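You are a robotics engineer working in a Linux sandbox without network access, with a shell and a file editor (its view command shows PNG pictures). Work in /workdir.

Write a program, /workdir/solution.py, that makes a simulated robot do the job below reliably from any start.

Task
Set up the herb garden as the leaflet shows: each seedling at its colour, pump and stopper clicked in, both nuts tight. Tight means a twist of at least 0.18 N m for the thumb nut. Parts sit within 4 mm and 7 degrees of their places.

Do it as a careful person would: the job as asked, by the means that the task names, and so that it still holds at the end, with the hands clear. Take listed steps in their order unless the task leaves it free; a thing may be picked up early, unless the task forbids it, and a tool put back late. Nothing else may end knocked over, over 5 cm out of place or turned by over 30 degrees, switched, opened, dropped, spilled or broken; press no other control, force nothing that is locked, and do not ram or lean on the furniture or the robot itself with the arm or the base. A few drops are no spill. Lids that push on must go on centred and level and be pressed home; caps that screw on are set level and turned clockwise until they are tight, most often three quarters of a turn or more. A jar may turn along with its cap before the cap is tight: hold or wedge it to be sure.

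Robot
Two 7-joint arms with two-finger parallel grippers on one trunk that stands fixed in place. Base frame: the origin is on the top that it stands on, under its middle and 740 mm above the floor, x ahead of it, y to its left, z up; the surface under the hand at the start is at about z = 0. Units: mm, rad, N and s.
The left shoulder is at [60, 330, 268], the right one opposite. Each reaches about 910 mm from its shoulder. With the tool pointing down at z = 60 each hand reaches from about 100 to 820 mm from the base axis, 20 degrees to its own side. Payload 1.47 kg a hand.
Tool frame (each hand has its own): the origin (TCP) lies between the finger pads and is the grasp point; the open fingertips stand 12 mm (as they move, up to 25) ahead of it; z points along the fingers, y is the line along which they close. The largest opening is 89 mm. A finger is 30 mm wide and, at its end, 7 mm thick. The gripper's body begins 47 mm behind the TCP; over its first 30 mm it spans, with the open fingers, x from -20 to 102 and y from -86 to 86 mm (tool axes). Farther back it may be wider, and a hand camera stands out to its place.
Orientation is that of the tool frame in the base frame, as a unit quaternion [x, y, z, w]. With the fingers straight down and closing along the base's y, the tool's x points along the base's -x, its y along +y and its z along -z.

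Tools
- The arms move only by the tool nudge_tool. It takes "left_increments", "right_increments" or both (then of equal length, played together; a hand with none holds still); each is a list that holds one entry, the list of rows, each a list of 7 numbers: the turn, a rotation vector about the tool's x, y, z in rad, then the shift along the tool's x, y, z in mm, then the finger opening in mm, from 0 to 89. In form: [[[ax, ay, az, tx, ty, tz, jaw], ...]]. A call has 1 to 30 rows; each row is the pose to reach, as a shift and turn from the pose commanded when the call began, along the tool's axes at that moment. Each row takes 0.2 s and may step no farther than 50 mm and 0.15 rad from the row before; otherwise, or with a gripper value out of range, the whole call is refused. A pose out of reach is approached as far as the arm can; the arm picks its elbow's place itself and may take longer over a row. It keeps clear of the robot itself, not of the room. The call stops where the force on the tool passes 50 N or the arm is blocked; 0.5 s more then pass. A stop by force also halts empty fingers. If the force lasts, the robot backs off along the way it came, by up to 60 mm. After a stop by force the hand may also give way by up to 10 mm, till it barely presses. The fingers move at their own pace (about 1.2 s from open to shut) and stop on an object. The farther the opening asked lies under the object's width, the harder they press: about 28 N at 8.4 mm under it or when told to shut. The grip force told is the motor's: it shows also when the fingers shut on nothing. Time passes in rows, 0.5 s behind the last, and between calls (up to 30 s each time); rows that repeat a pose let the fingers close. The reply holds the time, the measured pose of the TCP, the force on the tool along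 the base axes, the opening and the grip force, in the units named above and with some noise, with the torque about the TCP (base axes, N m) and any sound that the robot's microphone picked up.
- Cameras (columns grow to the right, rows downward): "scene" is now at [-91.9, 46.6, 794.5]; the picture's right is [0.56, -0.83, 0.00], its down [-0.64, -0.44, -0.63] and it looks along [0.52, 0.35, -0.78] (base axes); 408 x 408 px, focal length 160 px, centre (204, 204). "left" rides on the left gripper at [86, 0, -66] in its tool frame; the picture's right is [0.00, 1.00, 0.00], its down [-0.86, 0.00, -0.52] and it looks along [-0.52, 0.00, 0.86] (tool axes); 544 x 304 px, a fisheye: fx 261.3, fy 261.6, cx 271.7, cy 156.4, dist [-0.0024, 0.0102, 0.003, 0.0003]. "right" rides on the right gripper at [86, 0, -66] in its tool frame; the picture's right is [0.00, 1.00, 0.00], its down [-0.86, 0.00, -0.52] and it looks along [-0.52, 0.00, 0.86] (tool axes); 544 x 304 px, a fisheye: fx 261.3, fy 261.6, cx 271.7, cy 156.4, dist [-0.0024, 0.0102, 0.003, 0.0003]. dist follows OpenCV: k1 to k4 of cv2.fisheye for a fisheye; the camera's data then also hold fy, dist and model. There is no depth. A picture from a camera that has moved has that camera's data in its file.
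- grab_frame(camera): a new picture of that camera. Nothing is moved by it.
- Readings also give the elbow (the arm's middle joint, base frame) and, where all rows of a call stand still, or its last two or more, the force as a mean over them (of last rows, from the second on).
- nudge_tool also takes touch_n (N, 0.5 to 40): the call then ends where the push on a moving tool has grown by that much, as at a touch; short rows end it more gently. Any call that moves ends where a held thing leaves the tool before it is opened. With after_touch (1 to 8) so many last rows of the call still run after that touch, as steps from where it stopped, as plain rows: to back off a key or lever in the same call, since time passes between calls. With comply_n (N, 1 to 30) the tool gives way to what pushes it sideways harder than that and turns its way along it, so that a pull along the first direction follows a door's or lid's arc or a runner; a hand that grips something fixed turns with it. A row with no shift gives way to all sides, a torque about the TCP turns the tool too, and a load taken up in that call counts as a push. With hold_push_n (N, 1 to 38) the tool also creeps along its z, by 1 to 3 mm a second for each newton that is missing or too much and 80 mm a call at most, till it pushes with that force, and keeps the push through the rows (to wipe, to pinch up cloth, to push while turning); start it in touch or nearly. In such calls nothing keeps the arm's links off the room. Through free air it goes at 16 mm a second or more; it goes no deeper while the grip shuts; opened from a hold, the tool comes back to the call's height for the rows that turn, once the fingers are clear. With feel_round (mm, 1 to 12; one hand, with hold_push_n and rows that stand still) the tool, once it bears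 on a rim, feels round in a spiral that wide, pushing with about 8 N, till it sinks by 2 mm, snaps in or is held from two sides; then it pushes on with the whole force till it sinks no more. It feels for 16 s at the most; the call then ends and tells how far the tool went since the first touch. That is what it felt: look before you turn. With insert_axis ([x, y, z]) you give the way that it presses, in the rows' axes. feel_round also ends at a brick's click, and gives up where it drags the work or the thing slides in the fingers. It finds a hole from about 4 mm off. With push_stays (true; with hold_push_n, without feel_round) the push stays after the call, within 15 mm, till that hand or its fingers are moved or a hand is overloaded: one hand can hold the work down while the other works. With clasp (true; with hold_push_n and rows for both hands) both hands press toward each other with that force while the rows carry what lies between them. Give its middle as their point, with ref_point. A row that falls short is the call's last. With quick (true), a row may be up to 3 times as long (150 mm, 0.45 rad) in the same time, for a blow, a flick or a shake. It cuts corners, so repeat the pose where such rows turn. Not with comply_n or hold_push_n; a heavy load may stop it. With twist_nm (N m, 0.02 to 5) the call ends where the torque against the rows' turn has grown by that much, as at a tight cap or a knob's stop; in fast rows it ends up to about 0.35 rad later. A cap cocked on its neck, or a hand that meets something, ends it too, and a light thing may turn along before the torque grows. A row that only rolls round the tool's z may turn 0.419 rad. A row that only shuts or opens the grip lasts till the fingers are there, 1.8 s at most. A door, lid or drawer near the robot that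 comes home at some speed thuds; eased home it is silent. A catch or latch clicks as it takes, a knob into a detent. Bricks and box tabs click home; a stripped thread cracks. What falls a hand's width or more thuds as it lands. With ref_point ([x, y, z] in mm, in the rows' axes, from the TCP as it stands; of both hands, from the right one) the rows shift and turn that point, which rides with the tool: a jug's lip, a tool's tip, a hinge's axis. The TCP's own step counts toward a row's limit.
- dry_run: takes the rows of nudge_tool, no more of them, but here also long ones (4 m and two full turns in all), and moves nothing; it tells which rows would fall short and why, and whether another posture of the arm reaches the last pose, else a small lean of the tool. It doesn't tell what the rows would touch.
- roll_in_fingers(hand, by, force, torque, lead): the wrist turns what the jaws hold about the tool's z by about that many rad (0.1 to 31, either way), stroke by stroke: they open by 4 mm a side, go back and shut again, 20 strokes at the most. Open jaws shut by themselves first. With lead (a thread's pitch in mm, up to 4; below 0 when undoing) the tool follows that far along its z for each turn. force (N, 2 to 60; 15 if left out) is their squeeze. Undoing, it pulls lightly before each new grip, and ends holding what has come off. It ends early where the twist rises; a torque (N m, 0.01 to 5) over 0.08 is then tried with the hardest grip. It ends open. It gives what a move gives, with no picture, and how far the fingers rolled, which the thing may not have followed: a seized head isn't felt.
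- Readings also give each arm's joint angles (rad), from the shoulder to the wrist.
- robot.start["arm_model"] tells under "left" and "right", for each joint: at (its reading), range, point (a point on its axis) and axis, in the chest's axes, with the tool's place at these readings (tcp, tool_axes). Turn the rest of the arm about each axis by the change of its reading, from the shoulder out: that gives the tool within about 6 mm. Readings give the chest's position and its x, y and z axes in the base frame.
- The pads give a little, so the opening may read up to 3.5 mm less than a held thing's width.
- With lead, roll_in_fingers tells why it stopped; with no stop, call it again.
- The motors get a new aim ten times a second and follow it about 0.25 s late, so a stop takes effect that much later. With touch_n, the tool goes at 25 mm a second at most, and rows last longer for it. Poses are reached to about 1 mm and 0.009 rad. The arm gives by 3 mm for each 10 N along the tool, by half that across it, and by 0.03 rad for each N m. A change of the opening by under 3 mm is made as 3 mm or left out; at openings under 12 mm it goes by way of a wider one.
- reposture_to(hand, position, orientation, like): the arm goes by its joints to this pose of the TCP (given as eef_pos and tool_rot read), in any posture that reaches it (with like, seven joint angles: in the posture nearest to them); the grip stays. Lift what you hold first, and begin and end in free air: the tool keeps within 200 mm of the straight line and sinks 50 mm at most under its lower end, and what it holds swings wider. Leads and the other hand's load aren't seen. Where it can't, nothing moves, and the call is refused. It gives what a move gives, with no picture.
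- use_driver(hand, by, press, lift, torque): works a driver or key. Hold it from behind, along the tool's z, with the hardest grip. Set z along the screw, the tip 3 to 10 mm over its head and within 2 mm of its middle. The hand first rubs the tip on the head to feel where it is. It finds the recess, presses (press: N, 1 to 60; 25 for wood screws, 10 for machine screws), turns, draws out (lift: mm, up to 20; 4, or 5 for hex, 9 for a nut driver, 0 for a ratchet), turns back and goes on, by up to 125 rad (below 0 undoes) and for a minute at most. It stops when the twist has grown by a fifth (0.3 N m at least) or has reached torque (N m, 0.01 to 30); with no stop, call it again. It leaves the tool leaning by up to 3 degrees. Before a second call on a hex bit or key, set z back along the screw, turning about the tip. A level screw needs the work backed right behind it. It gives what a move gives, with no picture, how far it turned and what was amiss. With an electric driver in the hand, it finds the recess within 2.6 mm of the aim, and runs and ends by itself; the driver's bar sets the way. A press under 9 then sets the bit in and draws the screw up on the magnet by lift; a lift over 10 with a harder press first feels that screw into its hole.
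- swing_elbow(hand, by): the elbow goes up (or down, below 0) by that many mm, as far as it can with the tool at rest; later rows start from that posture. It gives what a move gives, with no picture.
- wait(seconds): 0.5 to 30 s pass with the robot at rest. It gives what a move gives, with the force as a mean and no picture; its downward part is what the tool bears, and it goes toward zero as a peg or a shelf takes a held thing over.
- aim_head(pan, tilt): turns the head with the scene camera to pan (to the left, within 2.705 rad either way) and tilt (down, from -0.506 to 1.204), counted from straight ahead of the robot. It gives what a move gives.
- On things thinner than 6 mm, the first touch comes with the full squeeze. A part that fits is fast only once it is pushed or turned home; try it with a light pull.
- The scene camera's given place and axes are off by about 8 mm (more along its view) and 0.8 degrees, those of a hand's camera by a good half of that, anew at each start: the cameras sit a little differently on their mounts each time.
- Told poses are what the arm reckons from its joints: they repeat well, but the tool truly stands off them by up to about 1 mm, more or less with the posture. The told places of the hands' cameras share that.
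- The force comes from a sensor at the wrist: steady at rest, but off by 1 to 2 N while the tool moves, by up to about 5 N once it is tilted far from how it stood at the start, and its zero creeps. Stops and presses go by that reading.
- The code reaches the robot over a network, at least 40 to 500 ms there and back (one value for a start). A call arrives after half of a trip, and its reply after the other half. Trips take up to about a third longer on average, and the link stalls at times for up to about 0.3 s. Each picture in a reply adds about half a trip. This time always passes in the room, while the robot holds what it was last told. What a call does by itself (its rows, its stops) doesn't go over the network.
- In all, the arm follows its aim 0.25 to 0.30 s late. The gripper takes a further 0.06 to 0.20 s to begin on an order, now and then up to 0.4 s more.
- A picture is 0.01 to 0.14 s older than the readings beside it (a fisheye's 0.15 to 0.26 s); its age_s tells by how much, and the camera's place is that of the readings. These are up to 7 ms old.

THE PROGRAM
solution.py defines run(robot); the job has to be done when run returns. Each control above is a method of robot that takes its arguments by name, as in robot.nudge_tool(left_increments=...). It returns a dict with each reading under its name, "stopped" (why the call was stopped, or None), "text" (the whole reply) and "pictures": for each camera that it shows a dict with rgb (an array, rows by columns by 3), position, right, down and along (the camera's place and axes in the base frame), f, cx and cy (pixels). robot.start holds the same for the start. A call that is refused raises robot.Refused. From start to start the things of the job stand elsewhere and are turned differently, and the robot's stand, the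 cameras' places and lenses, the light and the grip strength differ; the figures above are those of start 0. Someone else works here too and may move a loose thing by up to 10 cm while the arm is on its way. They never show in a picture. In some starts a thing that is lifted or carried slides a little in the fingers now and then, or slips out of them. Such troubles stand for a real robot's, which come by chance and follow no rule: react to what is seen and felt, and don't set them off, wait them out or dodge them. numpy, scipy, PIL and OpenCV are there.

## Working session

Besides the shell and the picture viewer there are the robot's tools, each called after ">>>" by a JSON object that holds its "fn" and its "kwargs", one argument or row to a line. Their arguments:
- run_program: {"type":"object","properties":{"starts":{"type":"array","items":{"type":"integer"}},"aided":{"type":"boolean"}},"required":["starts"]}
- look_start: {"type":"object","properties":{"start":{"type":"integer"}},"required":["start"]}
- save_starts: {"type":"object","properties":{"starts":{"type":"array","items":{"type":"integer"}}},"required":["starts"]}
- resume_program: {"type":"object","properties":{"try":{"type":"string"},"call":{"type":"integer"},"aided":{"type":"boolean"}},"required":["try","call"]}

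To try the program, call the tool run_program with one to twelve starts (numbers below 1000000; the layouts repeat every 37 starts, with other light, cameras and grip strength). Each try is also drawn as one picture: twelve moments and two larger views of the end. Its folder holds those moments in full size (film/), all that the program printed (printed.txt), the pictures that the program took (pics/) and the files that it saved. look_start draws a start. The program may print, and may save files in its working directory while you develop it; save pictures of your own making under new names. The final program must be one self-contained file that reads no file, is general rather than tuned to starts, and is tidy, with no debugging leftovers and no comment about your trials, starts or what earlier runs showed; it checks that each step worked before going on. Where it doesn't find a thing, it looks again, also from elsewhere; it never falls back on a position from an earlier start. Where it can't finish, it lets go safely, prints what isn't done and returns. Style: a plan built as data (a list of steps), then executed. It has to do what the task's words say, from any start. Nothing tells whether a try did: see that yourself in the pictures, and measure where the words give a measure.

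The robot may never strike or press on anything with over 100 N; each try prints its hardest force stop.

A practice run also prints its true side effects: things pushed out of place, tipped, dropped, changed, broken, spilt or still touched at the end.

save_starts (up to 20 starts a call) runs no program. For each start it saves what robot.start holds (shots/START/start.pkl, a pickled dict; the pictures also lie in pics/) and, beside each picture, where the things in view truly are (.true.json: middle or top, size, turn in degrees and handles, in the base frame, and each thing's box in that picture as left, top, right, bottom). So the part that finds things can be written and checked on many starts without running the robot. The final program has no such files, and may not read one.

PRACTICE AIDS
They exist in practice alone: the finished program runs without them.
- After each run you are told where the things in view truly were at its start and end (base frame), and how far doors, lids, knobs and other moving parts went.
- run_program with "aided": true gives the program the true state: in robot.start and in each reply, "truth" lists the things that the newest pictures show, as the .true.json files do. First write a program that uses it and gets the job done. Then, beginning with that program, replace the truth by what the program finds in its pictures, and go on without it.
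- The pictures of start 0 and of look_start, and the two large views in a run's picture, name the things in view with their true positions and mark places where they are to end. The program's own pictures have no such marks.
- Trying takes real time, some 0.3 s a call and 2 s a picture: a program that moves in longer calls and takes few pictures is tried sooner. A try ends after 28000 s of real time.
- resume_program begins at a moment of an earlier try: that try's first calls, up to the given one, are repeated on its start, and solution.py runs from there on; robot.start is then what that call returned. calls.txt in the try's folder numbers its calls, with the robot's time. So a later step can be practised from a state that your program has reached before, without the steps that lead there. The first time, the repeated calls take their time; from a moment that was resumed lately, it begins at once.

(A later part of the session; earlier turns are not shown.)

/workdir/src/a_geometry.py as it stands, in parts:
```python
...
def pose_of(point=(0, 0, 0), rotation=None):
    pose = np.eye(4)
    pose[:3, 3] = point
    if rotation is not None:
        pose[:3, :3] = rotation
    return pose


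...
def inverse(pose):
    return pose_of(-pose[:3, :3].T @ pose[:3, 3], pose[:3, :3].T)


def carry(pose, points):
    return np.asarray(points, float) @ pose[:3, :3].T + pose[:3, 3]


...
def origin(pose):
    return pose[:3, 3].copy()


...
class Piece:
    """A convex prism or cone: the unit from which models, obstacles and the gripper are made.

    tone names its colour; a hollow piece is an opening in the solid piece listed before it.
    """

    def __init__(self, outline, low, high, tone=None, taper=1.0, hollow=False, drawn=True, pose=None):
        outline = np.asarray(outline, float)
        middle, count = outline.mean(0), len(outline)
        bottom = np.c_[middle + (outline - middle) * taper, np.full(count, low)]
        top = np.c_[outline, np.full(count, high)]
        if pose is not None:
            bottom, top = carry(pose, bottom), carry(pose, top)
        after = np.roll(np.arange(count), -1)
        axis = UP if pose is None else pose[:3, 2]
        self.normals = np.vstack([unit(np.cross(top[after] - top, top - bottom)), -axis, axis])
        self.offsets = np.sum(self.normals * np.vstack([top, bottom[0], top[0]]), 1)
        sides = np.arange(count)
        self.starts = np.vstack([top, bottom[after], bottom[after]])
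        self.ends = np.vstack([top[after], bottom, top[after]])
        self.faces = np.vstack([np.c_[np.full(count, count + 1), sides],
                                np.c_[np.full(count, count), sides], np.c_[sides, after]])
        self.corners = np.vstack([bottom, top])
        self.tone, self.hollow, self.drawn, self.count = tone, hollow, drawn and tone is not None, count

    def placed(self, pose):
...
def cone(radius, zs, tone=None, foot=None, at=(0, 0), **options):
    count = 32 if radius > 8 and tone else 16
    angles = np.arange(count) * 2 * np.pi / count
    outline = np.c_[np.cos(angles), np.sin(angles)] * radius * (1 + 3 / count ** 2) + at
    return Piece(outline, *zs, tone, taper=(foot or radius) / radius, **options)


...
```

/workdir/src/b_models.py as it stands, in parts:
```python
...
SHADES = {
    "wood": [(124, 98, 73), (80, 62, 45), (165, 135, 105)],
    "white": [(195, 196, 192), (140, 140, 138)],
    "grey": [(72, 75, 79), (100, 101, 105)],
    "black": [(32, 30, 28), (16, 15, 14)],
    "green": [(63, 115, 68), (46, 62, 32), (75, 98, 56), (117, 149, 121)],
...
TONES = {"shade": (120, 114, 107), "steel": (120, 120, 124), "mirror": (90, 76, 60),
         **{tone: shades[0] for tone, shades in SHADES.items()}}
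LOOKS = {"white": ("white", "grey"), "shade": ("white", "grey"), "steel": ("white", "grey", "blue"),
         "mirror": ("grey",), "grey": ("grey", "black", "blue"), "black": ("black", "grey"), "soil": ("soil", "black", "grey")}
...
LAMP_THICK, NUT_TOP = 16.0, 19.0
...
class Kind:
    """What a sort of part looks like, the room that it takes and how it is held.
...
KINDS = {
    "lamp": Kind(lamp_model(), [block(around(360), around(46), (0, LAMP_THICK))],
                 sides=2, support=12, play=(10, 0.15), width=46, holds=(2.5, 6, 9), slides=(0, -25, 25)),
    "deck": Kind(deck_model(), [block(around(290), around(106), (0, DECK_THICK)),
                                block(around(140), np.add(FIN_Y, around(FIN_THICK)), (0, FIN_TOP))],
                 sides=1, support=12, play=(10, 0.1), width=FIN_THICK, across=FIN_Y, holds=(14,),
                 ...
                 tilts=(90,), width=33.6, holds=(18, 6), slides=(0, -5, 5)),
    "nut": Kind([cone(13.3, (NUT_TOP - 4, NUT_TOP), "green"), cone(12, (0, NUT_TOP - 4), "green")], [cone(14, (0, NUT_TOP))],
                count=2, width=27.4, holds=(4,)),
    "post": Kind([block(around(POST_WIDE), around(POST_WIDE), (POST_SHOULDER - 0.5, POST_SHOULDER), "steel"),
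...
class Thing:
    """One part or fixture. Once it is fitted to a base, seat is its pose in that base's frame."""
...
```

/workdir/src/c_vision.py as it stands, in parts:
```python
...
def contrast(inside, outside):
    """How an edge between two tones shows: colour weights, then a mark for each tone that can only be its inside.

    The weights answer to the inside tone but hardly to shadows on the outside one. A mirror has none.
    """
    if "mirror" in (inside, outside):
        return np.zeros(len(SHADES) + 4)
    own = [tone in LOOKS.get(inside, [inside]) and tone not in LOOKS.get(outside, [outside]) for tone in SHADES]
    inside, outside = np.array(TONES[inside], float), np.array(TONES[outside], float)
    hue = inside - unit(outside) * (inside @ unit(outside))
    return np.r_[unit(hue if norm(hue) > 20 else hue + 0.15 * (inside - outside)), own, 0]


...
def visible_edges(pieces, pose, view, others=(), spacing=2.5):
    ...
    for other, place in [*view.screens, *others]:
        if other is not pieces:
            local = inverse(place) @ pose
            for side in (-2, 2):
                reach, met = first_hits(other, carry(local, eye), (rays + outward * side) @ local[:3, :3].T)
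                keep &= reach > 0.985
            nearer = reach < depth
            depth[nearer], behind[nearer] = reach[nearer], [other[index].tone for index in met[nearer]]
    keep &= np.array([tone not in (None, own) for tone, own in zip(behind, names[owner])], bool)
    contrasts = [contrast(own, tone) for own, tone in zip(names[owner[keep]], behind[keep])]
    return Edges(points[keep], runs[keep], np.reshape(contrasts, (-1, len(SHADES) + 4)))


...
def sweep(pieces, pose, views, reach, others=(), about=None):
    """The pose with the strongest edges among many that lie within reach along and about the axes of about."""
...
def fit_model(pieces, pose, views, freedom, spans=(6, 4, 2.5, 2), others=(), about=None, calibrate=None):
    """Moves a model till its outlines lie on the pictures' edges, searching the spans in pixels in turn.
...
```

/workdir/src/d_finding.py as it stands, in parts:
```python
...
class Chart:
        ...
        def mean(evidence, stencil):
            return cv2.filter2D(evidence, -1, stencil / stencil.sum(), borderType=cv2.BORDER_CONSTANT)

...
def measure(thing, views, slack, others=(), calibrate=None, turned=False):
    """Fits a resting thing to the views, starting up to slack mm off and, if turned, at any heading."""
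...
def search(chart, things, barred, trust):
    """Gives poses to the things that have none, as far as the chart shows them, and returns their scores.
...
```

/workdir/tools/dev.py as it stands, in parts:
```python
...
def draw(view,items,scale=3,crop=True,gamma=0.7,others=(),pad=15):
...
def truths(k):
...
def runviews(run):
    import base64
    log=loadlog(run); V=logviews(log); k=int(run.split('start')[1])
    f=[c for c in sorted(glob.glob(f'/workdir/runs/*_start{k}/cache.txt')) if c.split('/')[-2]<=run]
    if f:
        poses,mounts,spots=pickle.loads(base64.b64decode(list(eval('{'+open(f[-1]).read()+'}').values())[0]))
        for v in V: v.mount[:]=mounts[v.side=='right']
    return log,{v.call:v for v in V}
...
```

View /workdir/pics/m.png

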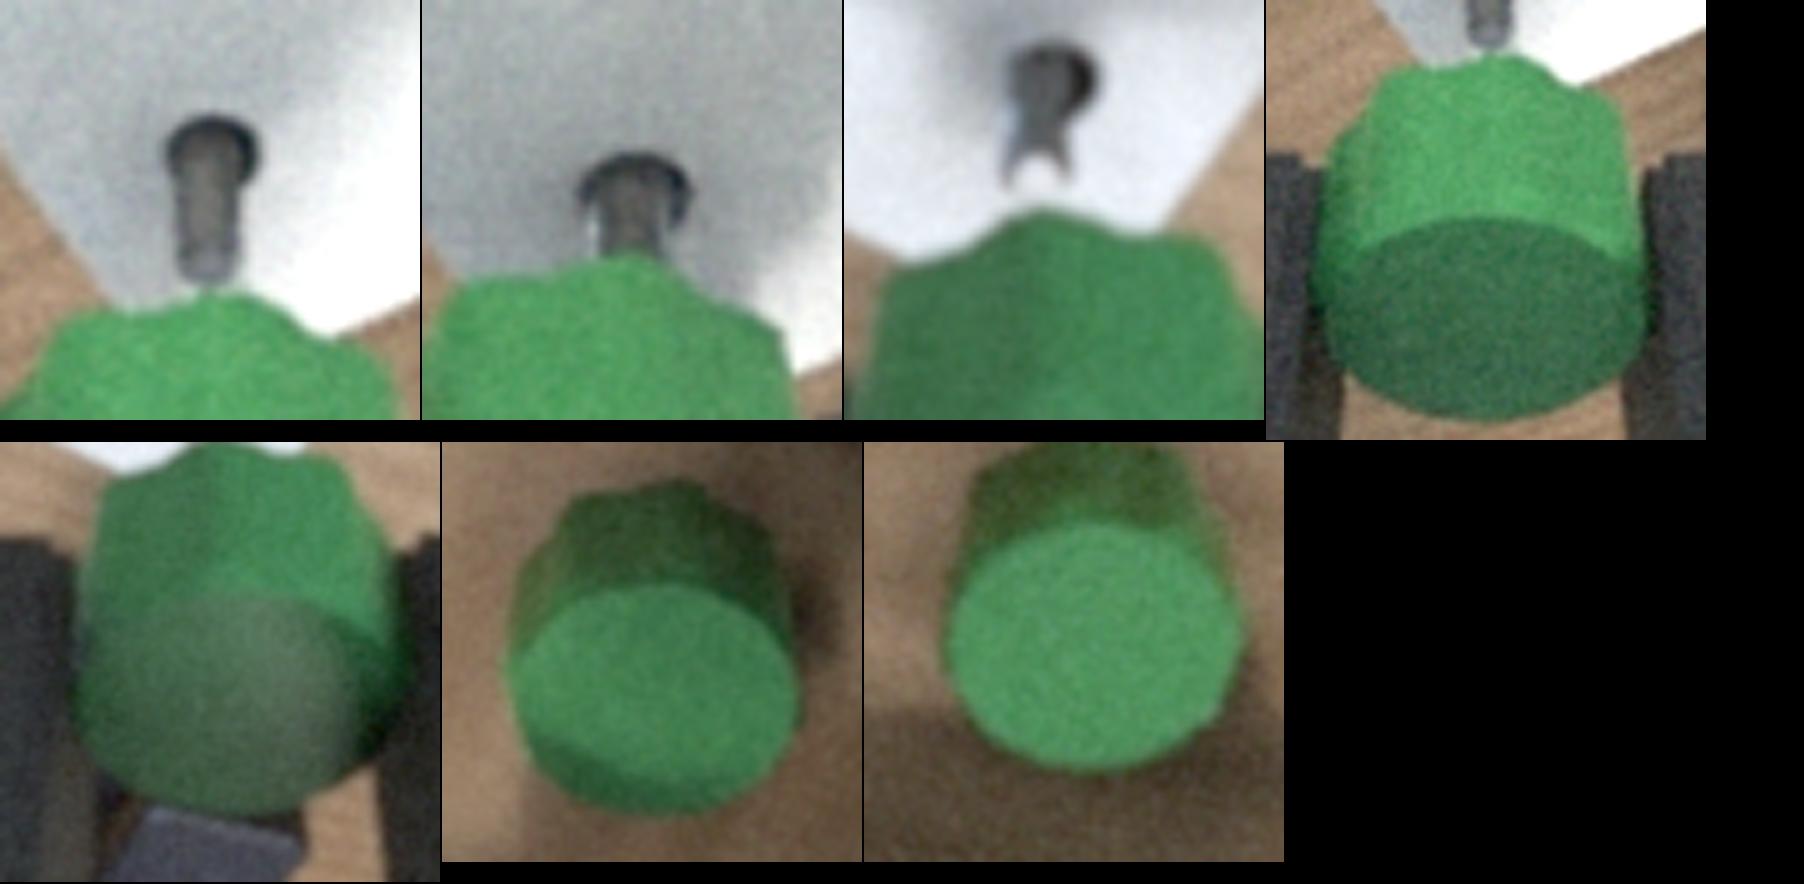

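```bash
cd /workdir; cat > /tmp/nut.py <<'E'
exec(open('/workdir/tools/dev.py').read())
import re
TONES['moss']=TONES['green']; LOOKS['moss']=('green',)
_c=contrast
def contrast(a,b):
    if {a,b}=={'green','moss'}: return np.zeros(len(SHADES)+4)
    return _c(a,b)
cases=[]
for run in ('016_start2','016_start3','016_start6','016_start23'):
    log,V=runviews(run); L=open(f'runs/{run}/notes.txt').read().split('\n')
    cur=None
    for l in L:
        if 'pick nut' in l: cur=dict(v=[],h=[]); cases.append(cur)
        elif ' pick ' in l: cur=None
        if cur is None or not l[:4].strip().isdigit(): continue
        c=int(l[:4])
        if 'locate nut' in l and 'grip' not in cur: cur['v'].append(V[c]); cur['p']=np.array(re.search(r'at \[(.*?)\]',l)[1].split(),float)
        if 'gripped' in l:
            s=l.split()[3]; r=log[c][2]; cur['grip']=pose_of(r[s+'_eef_pos'],Rotation.from_quat(r[s+'_tool_rot']).as_matrix()); cur['w']=r[s+'_gripper_width']
        if 'load nut' in l: cur['h'].append(V[c])
cases=[c for c in cases if c['h'] and c['w']>20]
print(len(cases),[c['w'] for c in cases])
import copy
def virt(v,G):
    w=copy.copy(v); T=G@inverse(v.tool); w.told=T@v.told; w.screens=[(v.screens[0][0],G)]; return w
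for r in (13.2,13.6,14.0):
  for z in (17,18,19,20):
    m=[cone(r,(z-.1,z),'green'),cone(r-.3,(0,z-.1),'moss',drawn=False)]
    Q=[];D=[]
    for c in cases:
        P=pose_of(c['p']); vs=c['v']+[virt(v,c['grip']) for v in c['h']]
        fs=[fit_model(m,sweep(m,P,[v],np.array([6,6,0,0,0,0.])),[v],np.array([3,3,0,0,0,0.]),(3,2,2)) for v in vs]
        Q.append([f.quality for f in fs][:4]); D.append([carry(inverse(c['grip']),origin(f.pose))[:2] for f in fs][:4])
    D=np.array(D); print(r,z,np.mean(Q,0),'x-rel-to-hand',np.median(D[:,:,0]-D[:,3:,0],0),'y',np.median(D[:,:,1],0))
    if (r,z)==(13.6,19): keep=D.copy(),np.array(Q)
print(keep[0][:,:,0]); print(keep[0][:,:,1]); print(keep[1])
pickle.dump([(c['p'],c['grip']) for c in cases],open('/tmp/nutc.pkl','wb'))
E
python3 /tmp/nut.py; python3 -c "
import sys; sys.path.insert(0,'.')
exec(open('/workdir/tools/dev.py').read())
print([t for n,P,t in truths(2) if n in('nut','stopper','post')])"
```

```text
8 [27.3, 27.7, 27.5, 27.5, 28.1, 27.7, 27.5, 27.5]
13.2 17 [0.73 0.59 0.37 0.37] x-rel-to-hand [1.09 0.7  0.08 0.  ] y [-0.13 -0.26  0.25  0.5 ]
13.2 18 [0.69 0.54 0.36 0.36] x-rel-to-hand [0.6  0.4  0.11 0.  ] y [-0.16 -0.19  0.17  0.55]
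13.2 19 [0.66 0.52 0.34 0.28] x-rel-to-hand [-0.12 -0.1   0.15  0.  ] y [-0.15 -0.12  0.12 -0.52]
13.2 20 [0.62 0.48 0.25 0.26] x-rel-to-hand [0.28 0.34 0.41 0.  ] y [-0.32 -0.24 -0.16 -0.23]
13.6 17 [0.54 0.46 0.33 0.35] x-rel-to-hand [1.26 0.65 0.1  0.  ] y [-0.26  0.    0.29  0.82]
13.6 18 [0.52 0.44 0.32 0.32] x-rel-to-hand [0.45 0.08 0.02 0.  ] y [-0.21  0.06  0.25  0.8 ]
13.6 19 [0.51 0.42 0.34 0.27] x-rel-to-hand [-0.03  0.34  0.34  0.  ] y [-0.32 -0.1   0.05  0.07]
13.6 20 [0.48 0.4  0.26 0.23] x-rel-to-hand [1.56 1.84 0.47 0.  ] y [-0.49  0.08  0.22  0.09]
14.0 17 [0.44 0.39 0.32 0.31] x-rel-to-hand [-1.09 -0.41  0.12  0.  ] y [-0.34 -0.14  0.62  0.64]
14.0 18 [0.42 0.38 0.32 0.29] x-rel-to-hand [0.72 1.27 0.32 0.  ] y [-0.51 -0.17 -0.12 -0.23]
14.0 19 [0.41 0.36 0.31 0.3 ] x-rel-to-hand [0.45 0.31 0.15 0.  ] y [-0.91 -0.6   0.31  0.32]
14.0 20 [0.4  0.35 0.24 0.26] x-rel-to-hand [-1.16  2.4   0.65  0.  ] y [-0.76 -0.06 -0.13  0.4 ]
[[ 7.01  7.41  9.35  7.45]
 [ 6.9   6.79  8.1   7.55]
 [ 6.34  6.01  6.41  7.67]
 [ 0.86  0.65 -0.78 -1.06]
 [ 0.74  1.15 -2.77 -2.45]
 [ 2.29  2.99  5.5   5.1 ]
 [10.37  9.29  9.43 -8.23]
 [ 2.39  2.73  1.97  2.  ]]
[[-0.75 -1.21 -1.67  1.05]
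 [-0.57 -1.29 -2.43 -2.92]
 [ 0.09  1.4  -0.04 -2.53]
 [-0.06  0.01  0.62  0.74]
 [-1.32 -0.44  0.14  0.49]
 [ 0.92  0.6  -0.34 -0.34]
 [-1.21 -0.2   0.56 -1.54]
 [-0.02  0.07  2.83  2.96]]
[[0.48 0.4  0.35 0.37]
 [0.44 0.34 0.33 0.26]
 [0.52 0.34 0.4  0.3 ]
 [0.55 0.53 0.35 0.35]
 [0.51 0.47 0.21 0.23]
 [0.55 0.41 0.27 0.35]
 [0.48 0.37 0.42 0.09]
 [0.56 0.49 0.37 0.18]]
[{'name': 'lamp post', 'centre': [149.0, 682.0, 115.0], 'size': [16.0, 16.0, 218.0], 'yaw': -61.0, 'tilt': 0, 'foot_top_z': [6.0, 224.0], 'box': [544, -2, 553, 13]}, {'name': 'lamp post', 'centre': [205.0, 713.0, 115.0], 'size': [16.0, 16.0, 218.0], 'yaw': -61.0, 'tilt': 0, 'foot_top_z': [6.0, 224.0], 'box': [547, 27, 562, 47]}, {'name': 'thumb nut', 'centre': [401.0, 36.0, 10.0], 'size': [28.0, 28.0, 19.0], 'yaw': -113.0, 'tilt': 0, 'foot_top_z': [0.0, 19.0], 'box': [180, 95, 199, 115]}, {'name': 'thumb nut', 'centre': [557.0, -20.0, 10.0], 'size': [28.0, 28.0, 19.0], 'yaw': 93.0, 'tilt': 0, 'foot_top_z': [0.0, 19.0], 'box': [167, 175, 183, 192]}]
```

```bash
cd /workdir; python3 - <<'E'
s=open('/tmp/nut.py').read()
s=s.replace("for r in (13.2,13.6,14.0):","for r in (12,12.4,12.8):").replace("for z in (17,18,19,20):","for z in (16,17.5,19,20.5):").replace("(r,z)==(13.6,19)","(r,z)==(12.4,19)")
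s=s.replace("    D=np.array(D);","        if (r,z)==(12.4,19): ims+=[draw(v,[(m,f.pose)],scale=3,pad=25) for v,f in zip(vs[1:3],fs[1:3])]\n    D=np.array(D);").replace("import copy","import copy; ims=[]")+"\nsheet(ims)\n"
open('/tmp/nut.py','w').write(s)
E
python3 /tmp/nut.py
```

```text
8 [27.3, 27.7, 27.5, 27.5, 28.1, 27.7, 27.5, 27.5]
12 16 [0.64 0.49 0.42 0.42] x-rel-to-hand [1.29 0.6  0.35 0.  ] y [0.16 0.66 0.16 0.08]
12 17.5 [0.69 0.55 0.46 0.47] x-rel-to-hand [ 0.42 -0.03  0.25  0.  ] y [-0.46  0.59  0.25  0.27]
12 19 [0.75 0.61 0.41 0.41] x-rel-to-hand [ 0.02 -0.09  0.38  0.  ] y [-0.35  0.42  0.49  0.13]
12 20.5 [0.8  0.68 0.32 0.33] x-rel-to-hand [-0.77 -0.49  0.19  0.  ] y [-0.36  0.17  0.5  -0.08]
12.4 16 [0.85 0.66 0.48 0.49] x-rel-to-hand [1.37 0.61 0.21 0.  ] y [-0.39  0.29  0.22  0.44]
12.4 17.5 [0.88 0.72 0.49 0.48] x-rel-to-hand [0.63 0.13 0.15 0.  ] y [-0.37  0.08  0.31  0.4 ]
12.4 19 [0.9  0.75 0.37 0.39] x-rel-to-hand [-0.22 -0.32 -0.1   0.  ] y [-0.35 -0.11  0.76 -0.05]
12.4 20.5 [0.9  0.75 0.26 0.26] x-rel-to-hand [-0.6  -0.41  0.09  0.  ] y [-0.38 -0.15  0.55  0.24]
12.8 16 [0.9  0.76 0.47 0.45] x-rel-to-hand [1.31 0.31 0.05 0.  ] y [-0.4  -0.11  0.35  0.52]
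12.8 17.5 [0.89 0.74 0.42 0.42] x-rel-to-hand [0.77 0.16 0.15 0.  ] y [-0.39 -0.16  0.2   0.34]
12.8 19 [0.86 0.67 0.3  0.31] x-rel-to-hand [-0.14 -0.12 -0.29  0.  ] y [-0.36 -0.21  0.16 -1.06]
12.8 20.5 [0.83 0.6  0.28 0.27] x-rel-to-hand [-0.11  0.    0.35  0.  ] y [-0.36 -0.3   0.15 -0.72]
[[ 8.32  8.37  8.8   8.89]
 [ 8.24  8.12  7.7   7.81]
 [ 7.48  7.24  7.78  7.35]
 [-0.6  -0.75  0.5   0.14]
 [-0.51 -0.35 -1.52 -1.19]
 [ 0.93  1.6   2.89  3.17]
 [11.06 10.59 -7.4  -8.58]
 [ 1.07  1.32  0.68  6.09]]
[[-0.55 -0.31  1.04  1.05]
 [-0.73 -1.15  0.18  0.41]
 [ 0.54  0.76  0.09 -0.24]
 [-0.15  0.09  0.12  0.15]
 [-1.   -0.68  0.51  0.62]
 [ 0.85  0.84  1.   -0.94]
 [-2.31 -0.64  2.14 -1.81]
 [ 0.08  0.37  2.49 -5.57]]
[[0.91 0.82 0.74 0.75]
 [0.93 0.85 0.42 0.53]
 [0.93 0.86 0.56 0.62]
 [0.87 0.72 0.34 0.35]
 [0.86 0.67 0.22 0.24]
 [0.84 0.67 0.27 0.43]
 [0.95 0.86 0.09 0.09]
 [0.91 0.6  0.34 0.08]]
```

View /workdir/pics/m.png

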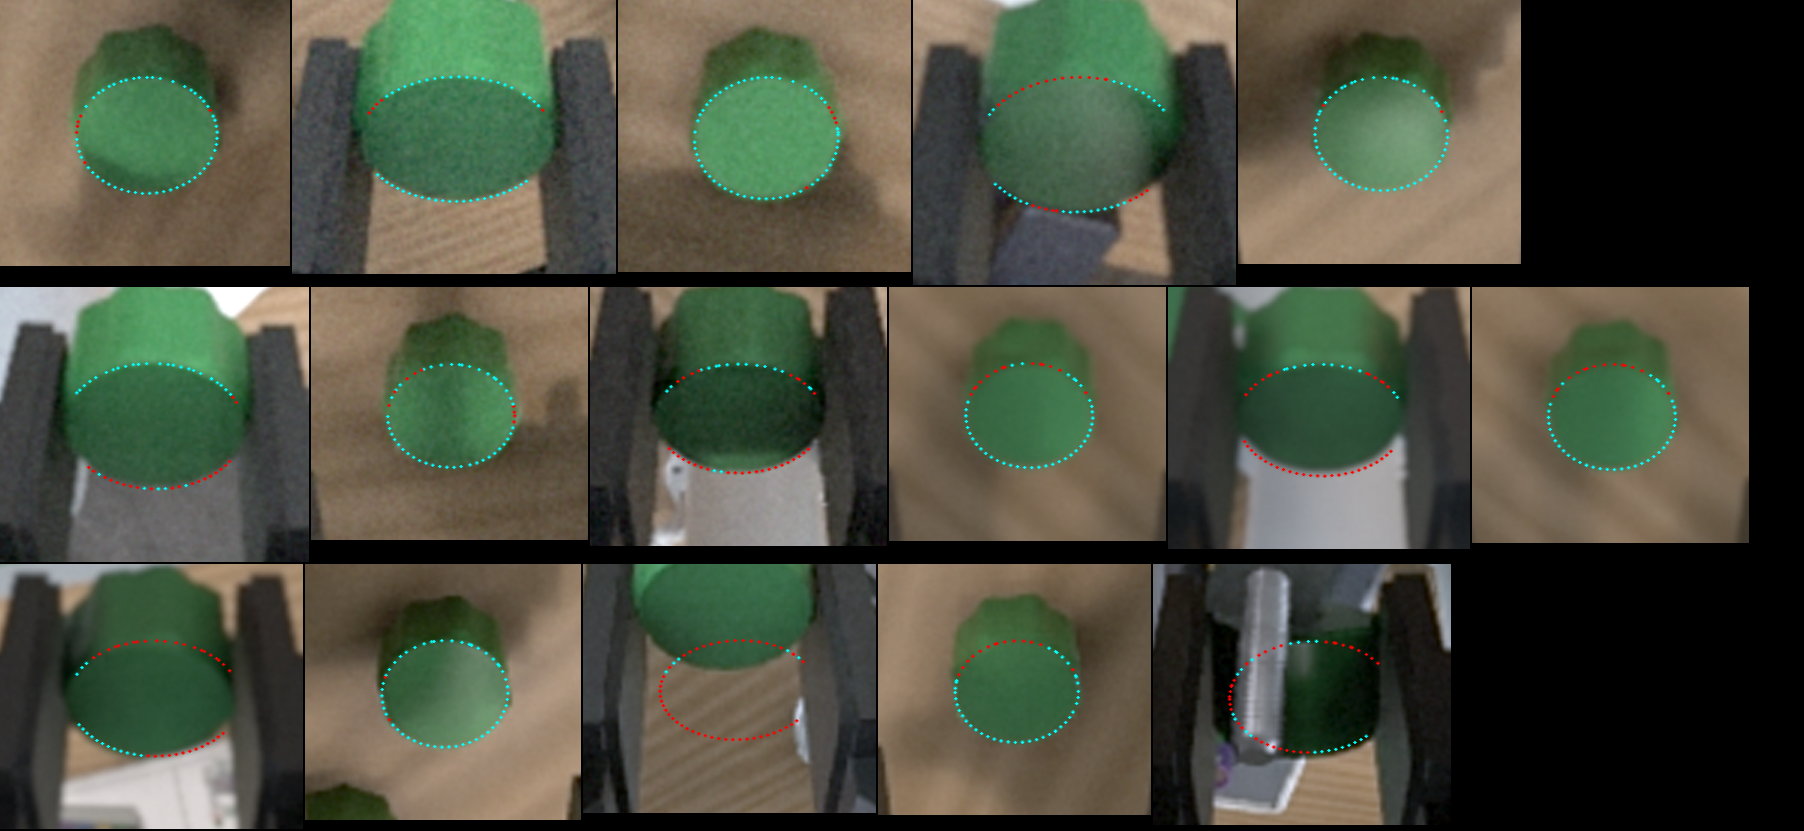

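```bash
cd /workdir; python3 - <<'E'
import re
def sub(f,a,b,n=1):
    s=open(f).read(); assert a in s,(f,a); open(f,'w').write(s.replace(a,b,n))
sub('src/a_geometry.py','''    tone names its colour; a hollow piece is an opening in the solid piece listed before it.
    """

    def __init__(self, outline, low, high, tone=None, taper=1.0, hollow=False, drawn=True, pose=None):''','''    tone names its colour; a hollow piece is an opening in the solid piece listed before it.
    A crisp piece's outline shows even against its own tone.
    """

    def __init__(self, outline, low, high, tone=None, taper=1.0, hollow=False, drawn=True, crisp=False, pose=None):''')
sub('src/a_geometry.py','''        self.tone, self.hollow, self.drawn, self.count = tone, hollow, drawn and tone is not None, count
''','''        self.tone, self.count = tone, count
        self.hollow, self.drawn, self.crisp = hollow, drawn and tone is not None, crisp
''')
sub('src/c_vision.py','''    The weights answer to the inside tone but hardly to shadows on the outside one. A mirror has none.
    """
    if "mirror" in (inside, outside):''','''    The weights answer to the inside tone but hardly to shadows on the outside one. A mirror or a crease has none.
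    """
    if "mirror" in (inside, outside) or inside == outside:''')
sub('src/c_vision.py','''    keep &= np.array([tone not in (None, own) for tone, own in zip(behind, names[owner])], bool)''',
'''    keep &= np.array([tone is not None and (tone != names[k] or pieces[k].crisp) for tone, k in zip(behind, owner)], bool)''')
sub('src/b_models.py','''    "nut": Kind([cone(13.3, (NUT_TOP - 4, NUT_TOP), "green"), cone(12, (0, NUT_TOP - 4), "green")], [cone(14, (0, NUT_TOP))],
                count=2, width=27.4, holds=(4,)),''','''    "nut": Kind([cone(12.4, (NUT_TOP - 0.1, NUT_TOP), "green", crisp=True), cone(12.3, (0, NUT_TOP - 0.1), "green", foot=13.2)],
                [cone(14, (0, NUT_TOP))], count=2, width=27.5, holds=(4,)),''')
E
cat > /tmp/nut2.py <<'E'
s=open('/tmp/nut.py').read(); exec(s[:s.index("for r in (12,")].replace("def contrast","def contrast2"))
for name,m in dict(now=KINDS['nut'].model,top=[KINDS['nut'].model[0],cone(12.3,(0,18.9),'green',drawn=False)],b=[KINDS['nut'].model[0],cone(13.1,(0,17.5),'green')],c=[KINDS['nut'].model[0],cone(12.8,(0,18),'green')]).items():
    KINDS['nut'].model=m; Q=[];D=[]
    for c in cases:
        t=Thing('nut',pose_of(c['p'])); q=[];d=[]
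        for v,sl in zip(c['v']+[virt(v,c['grip']) for v in c['h']][:1],(14,4,4)):
            f=measure(t,[v],sl); t.pose=f.pose; q.append(f.quality); d.append(carry(inverse(c['grip']),origin(f.pose))[:2])
        Q.append(q);D.append(d)
    D=np.array(D); print(name); print(np.hstack([D[:,:,0],D[:,:,1],Q]))
E
python3 /tmp/nut2.py
```

```text
8 [27.3, 27.7, 27.5, 27.5, 28.1, 27.7, 27.5, 27.5]
now
[[ 8.22  8.28  8.81 -0.59 -0.37  1.13  0.78  0.67  0.62]
 [ 8.16  8.01  7.77 -0.73 -1.13  0.15  0.74  0.68  0.36]
 [ 7.33  7.18  7.8   0.55  0.73  0.11  0.69  0.72  0.37]
 [-0.71 -0.89 -0.44 -0.17  0.11 -0.48  0.73  0.63  0.28]
 [-0.69 -0.46 -1.6  -1.03 -0.65 -0.32  0.78  0.66  0.13]
 [ 0.82  1.5   3.63  0.76  0.76 -1.66  0.7   0.65  0.25]
 [10.96 10.52 10.73 -2.31 -0.63  0.11  0.72  0.67  0.57]
 [ 0.94  1.16  0.87  0.13  0.4   3.5   0.85  0.66  0.32]]
top
[[ 8.32  8.37  8.82 -0.55 -0.31  1.11  0.93  0.82  0.74]
 [ 8.24  8.12  8.53 -0.73 -1.16 -0.76  0.93  0.86  0.39]
 [ 7.47  7.24  7.78  0.54  0.78  0.09  0.93  0.87  0.55]
 [-0.6  -0.75  0.51 -0.15  0.08  0.07  0.87  0.73  0.35]
 [-0.53 -0.36 -1.52 -1.02 -0.69  0.53  0.86  0.68  0.22]
 [ 0.93  1.6   2.89  0.85  0.84  1.01  0.84  0.67  0.28]
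 [11.07 10.59 10.74 -2.31 -0.66  0.11  0.95  0.86  0.65]
 [ 1.07  1.32  0.86  0.08  0.37  3.27  0.91  0.6   0.39]]
b
[[ 8.3   8.2   8.77 -0.56 -0.51  1.1   0.75  0.7   0.6 ]
 [ 8.21  8.    7.42 -0.78 -1.12  0.55  0.71  0.67  0.38]
 [ 7.41  7.17  7.8   0.53  0.8   0.16  0.65  0.69  0.4 ]
 [-0.62 -0.96 -0.17 -0.08  0.09 -0.31  0.7   0.68  0.32]
 [-0.59 -0.59 -1.58 -1.   -0.58 -0.21  0.74  0.68  0.15]
 [ 0.92  1.41  2.95  0.78  0.76  0.88  0.71  0.61  0.22]
 [11.05 10.49 10.75 -2.3  -0.72  0.14  0.66  0.62  0.61]
 [ 1.02  1.05  0.96  0.11  0.41  4.26  0.86  0.69  0.32]]
c
[[ 8.26  8.21  8.79 -0.63 -0.41  1.2   0.78  0.7   0.6 ]
 [ 8.21  8.    7.58 -0.71 -1.07  0.39  0.74  0.7   0.42]
 [ 7.36  7.16  7.8   0.56  0.77  0.16  0.67  0.71  0.4 ]
 [-0.67 -0.92  0.32 -0.07  0.14 -0.12  0.76  0.67  0.32]
 [-0.66 -0.56 -1.56 -1.01 -0.67  0.09  0.8   0.71  0.14]
 [ 0.87  1.42  3.48  0.74  0.72 -1.51  0.76  0.67  0.26]
 [11.01 10.51 10.76 -2.32 -0.66  0.12  0.69  0.66  0.61]
 [ 0.98  1.16  0.64  0.08  0.41  3.9   0.89  0.69  0.33]]
```

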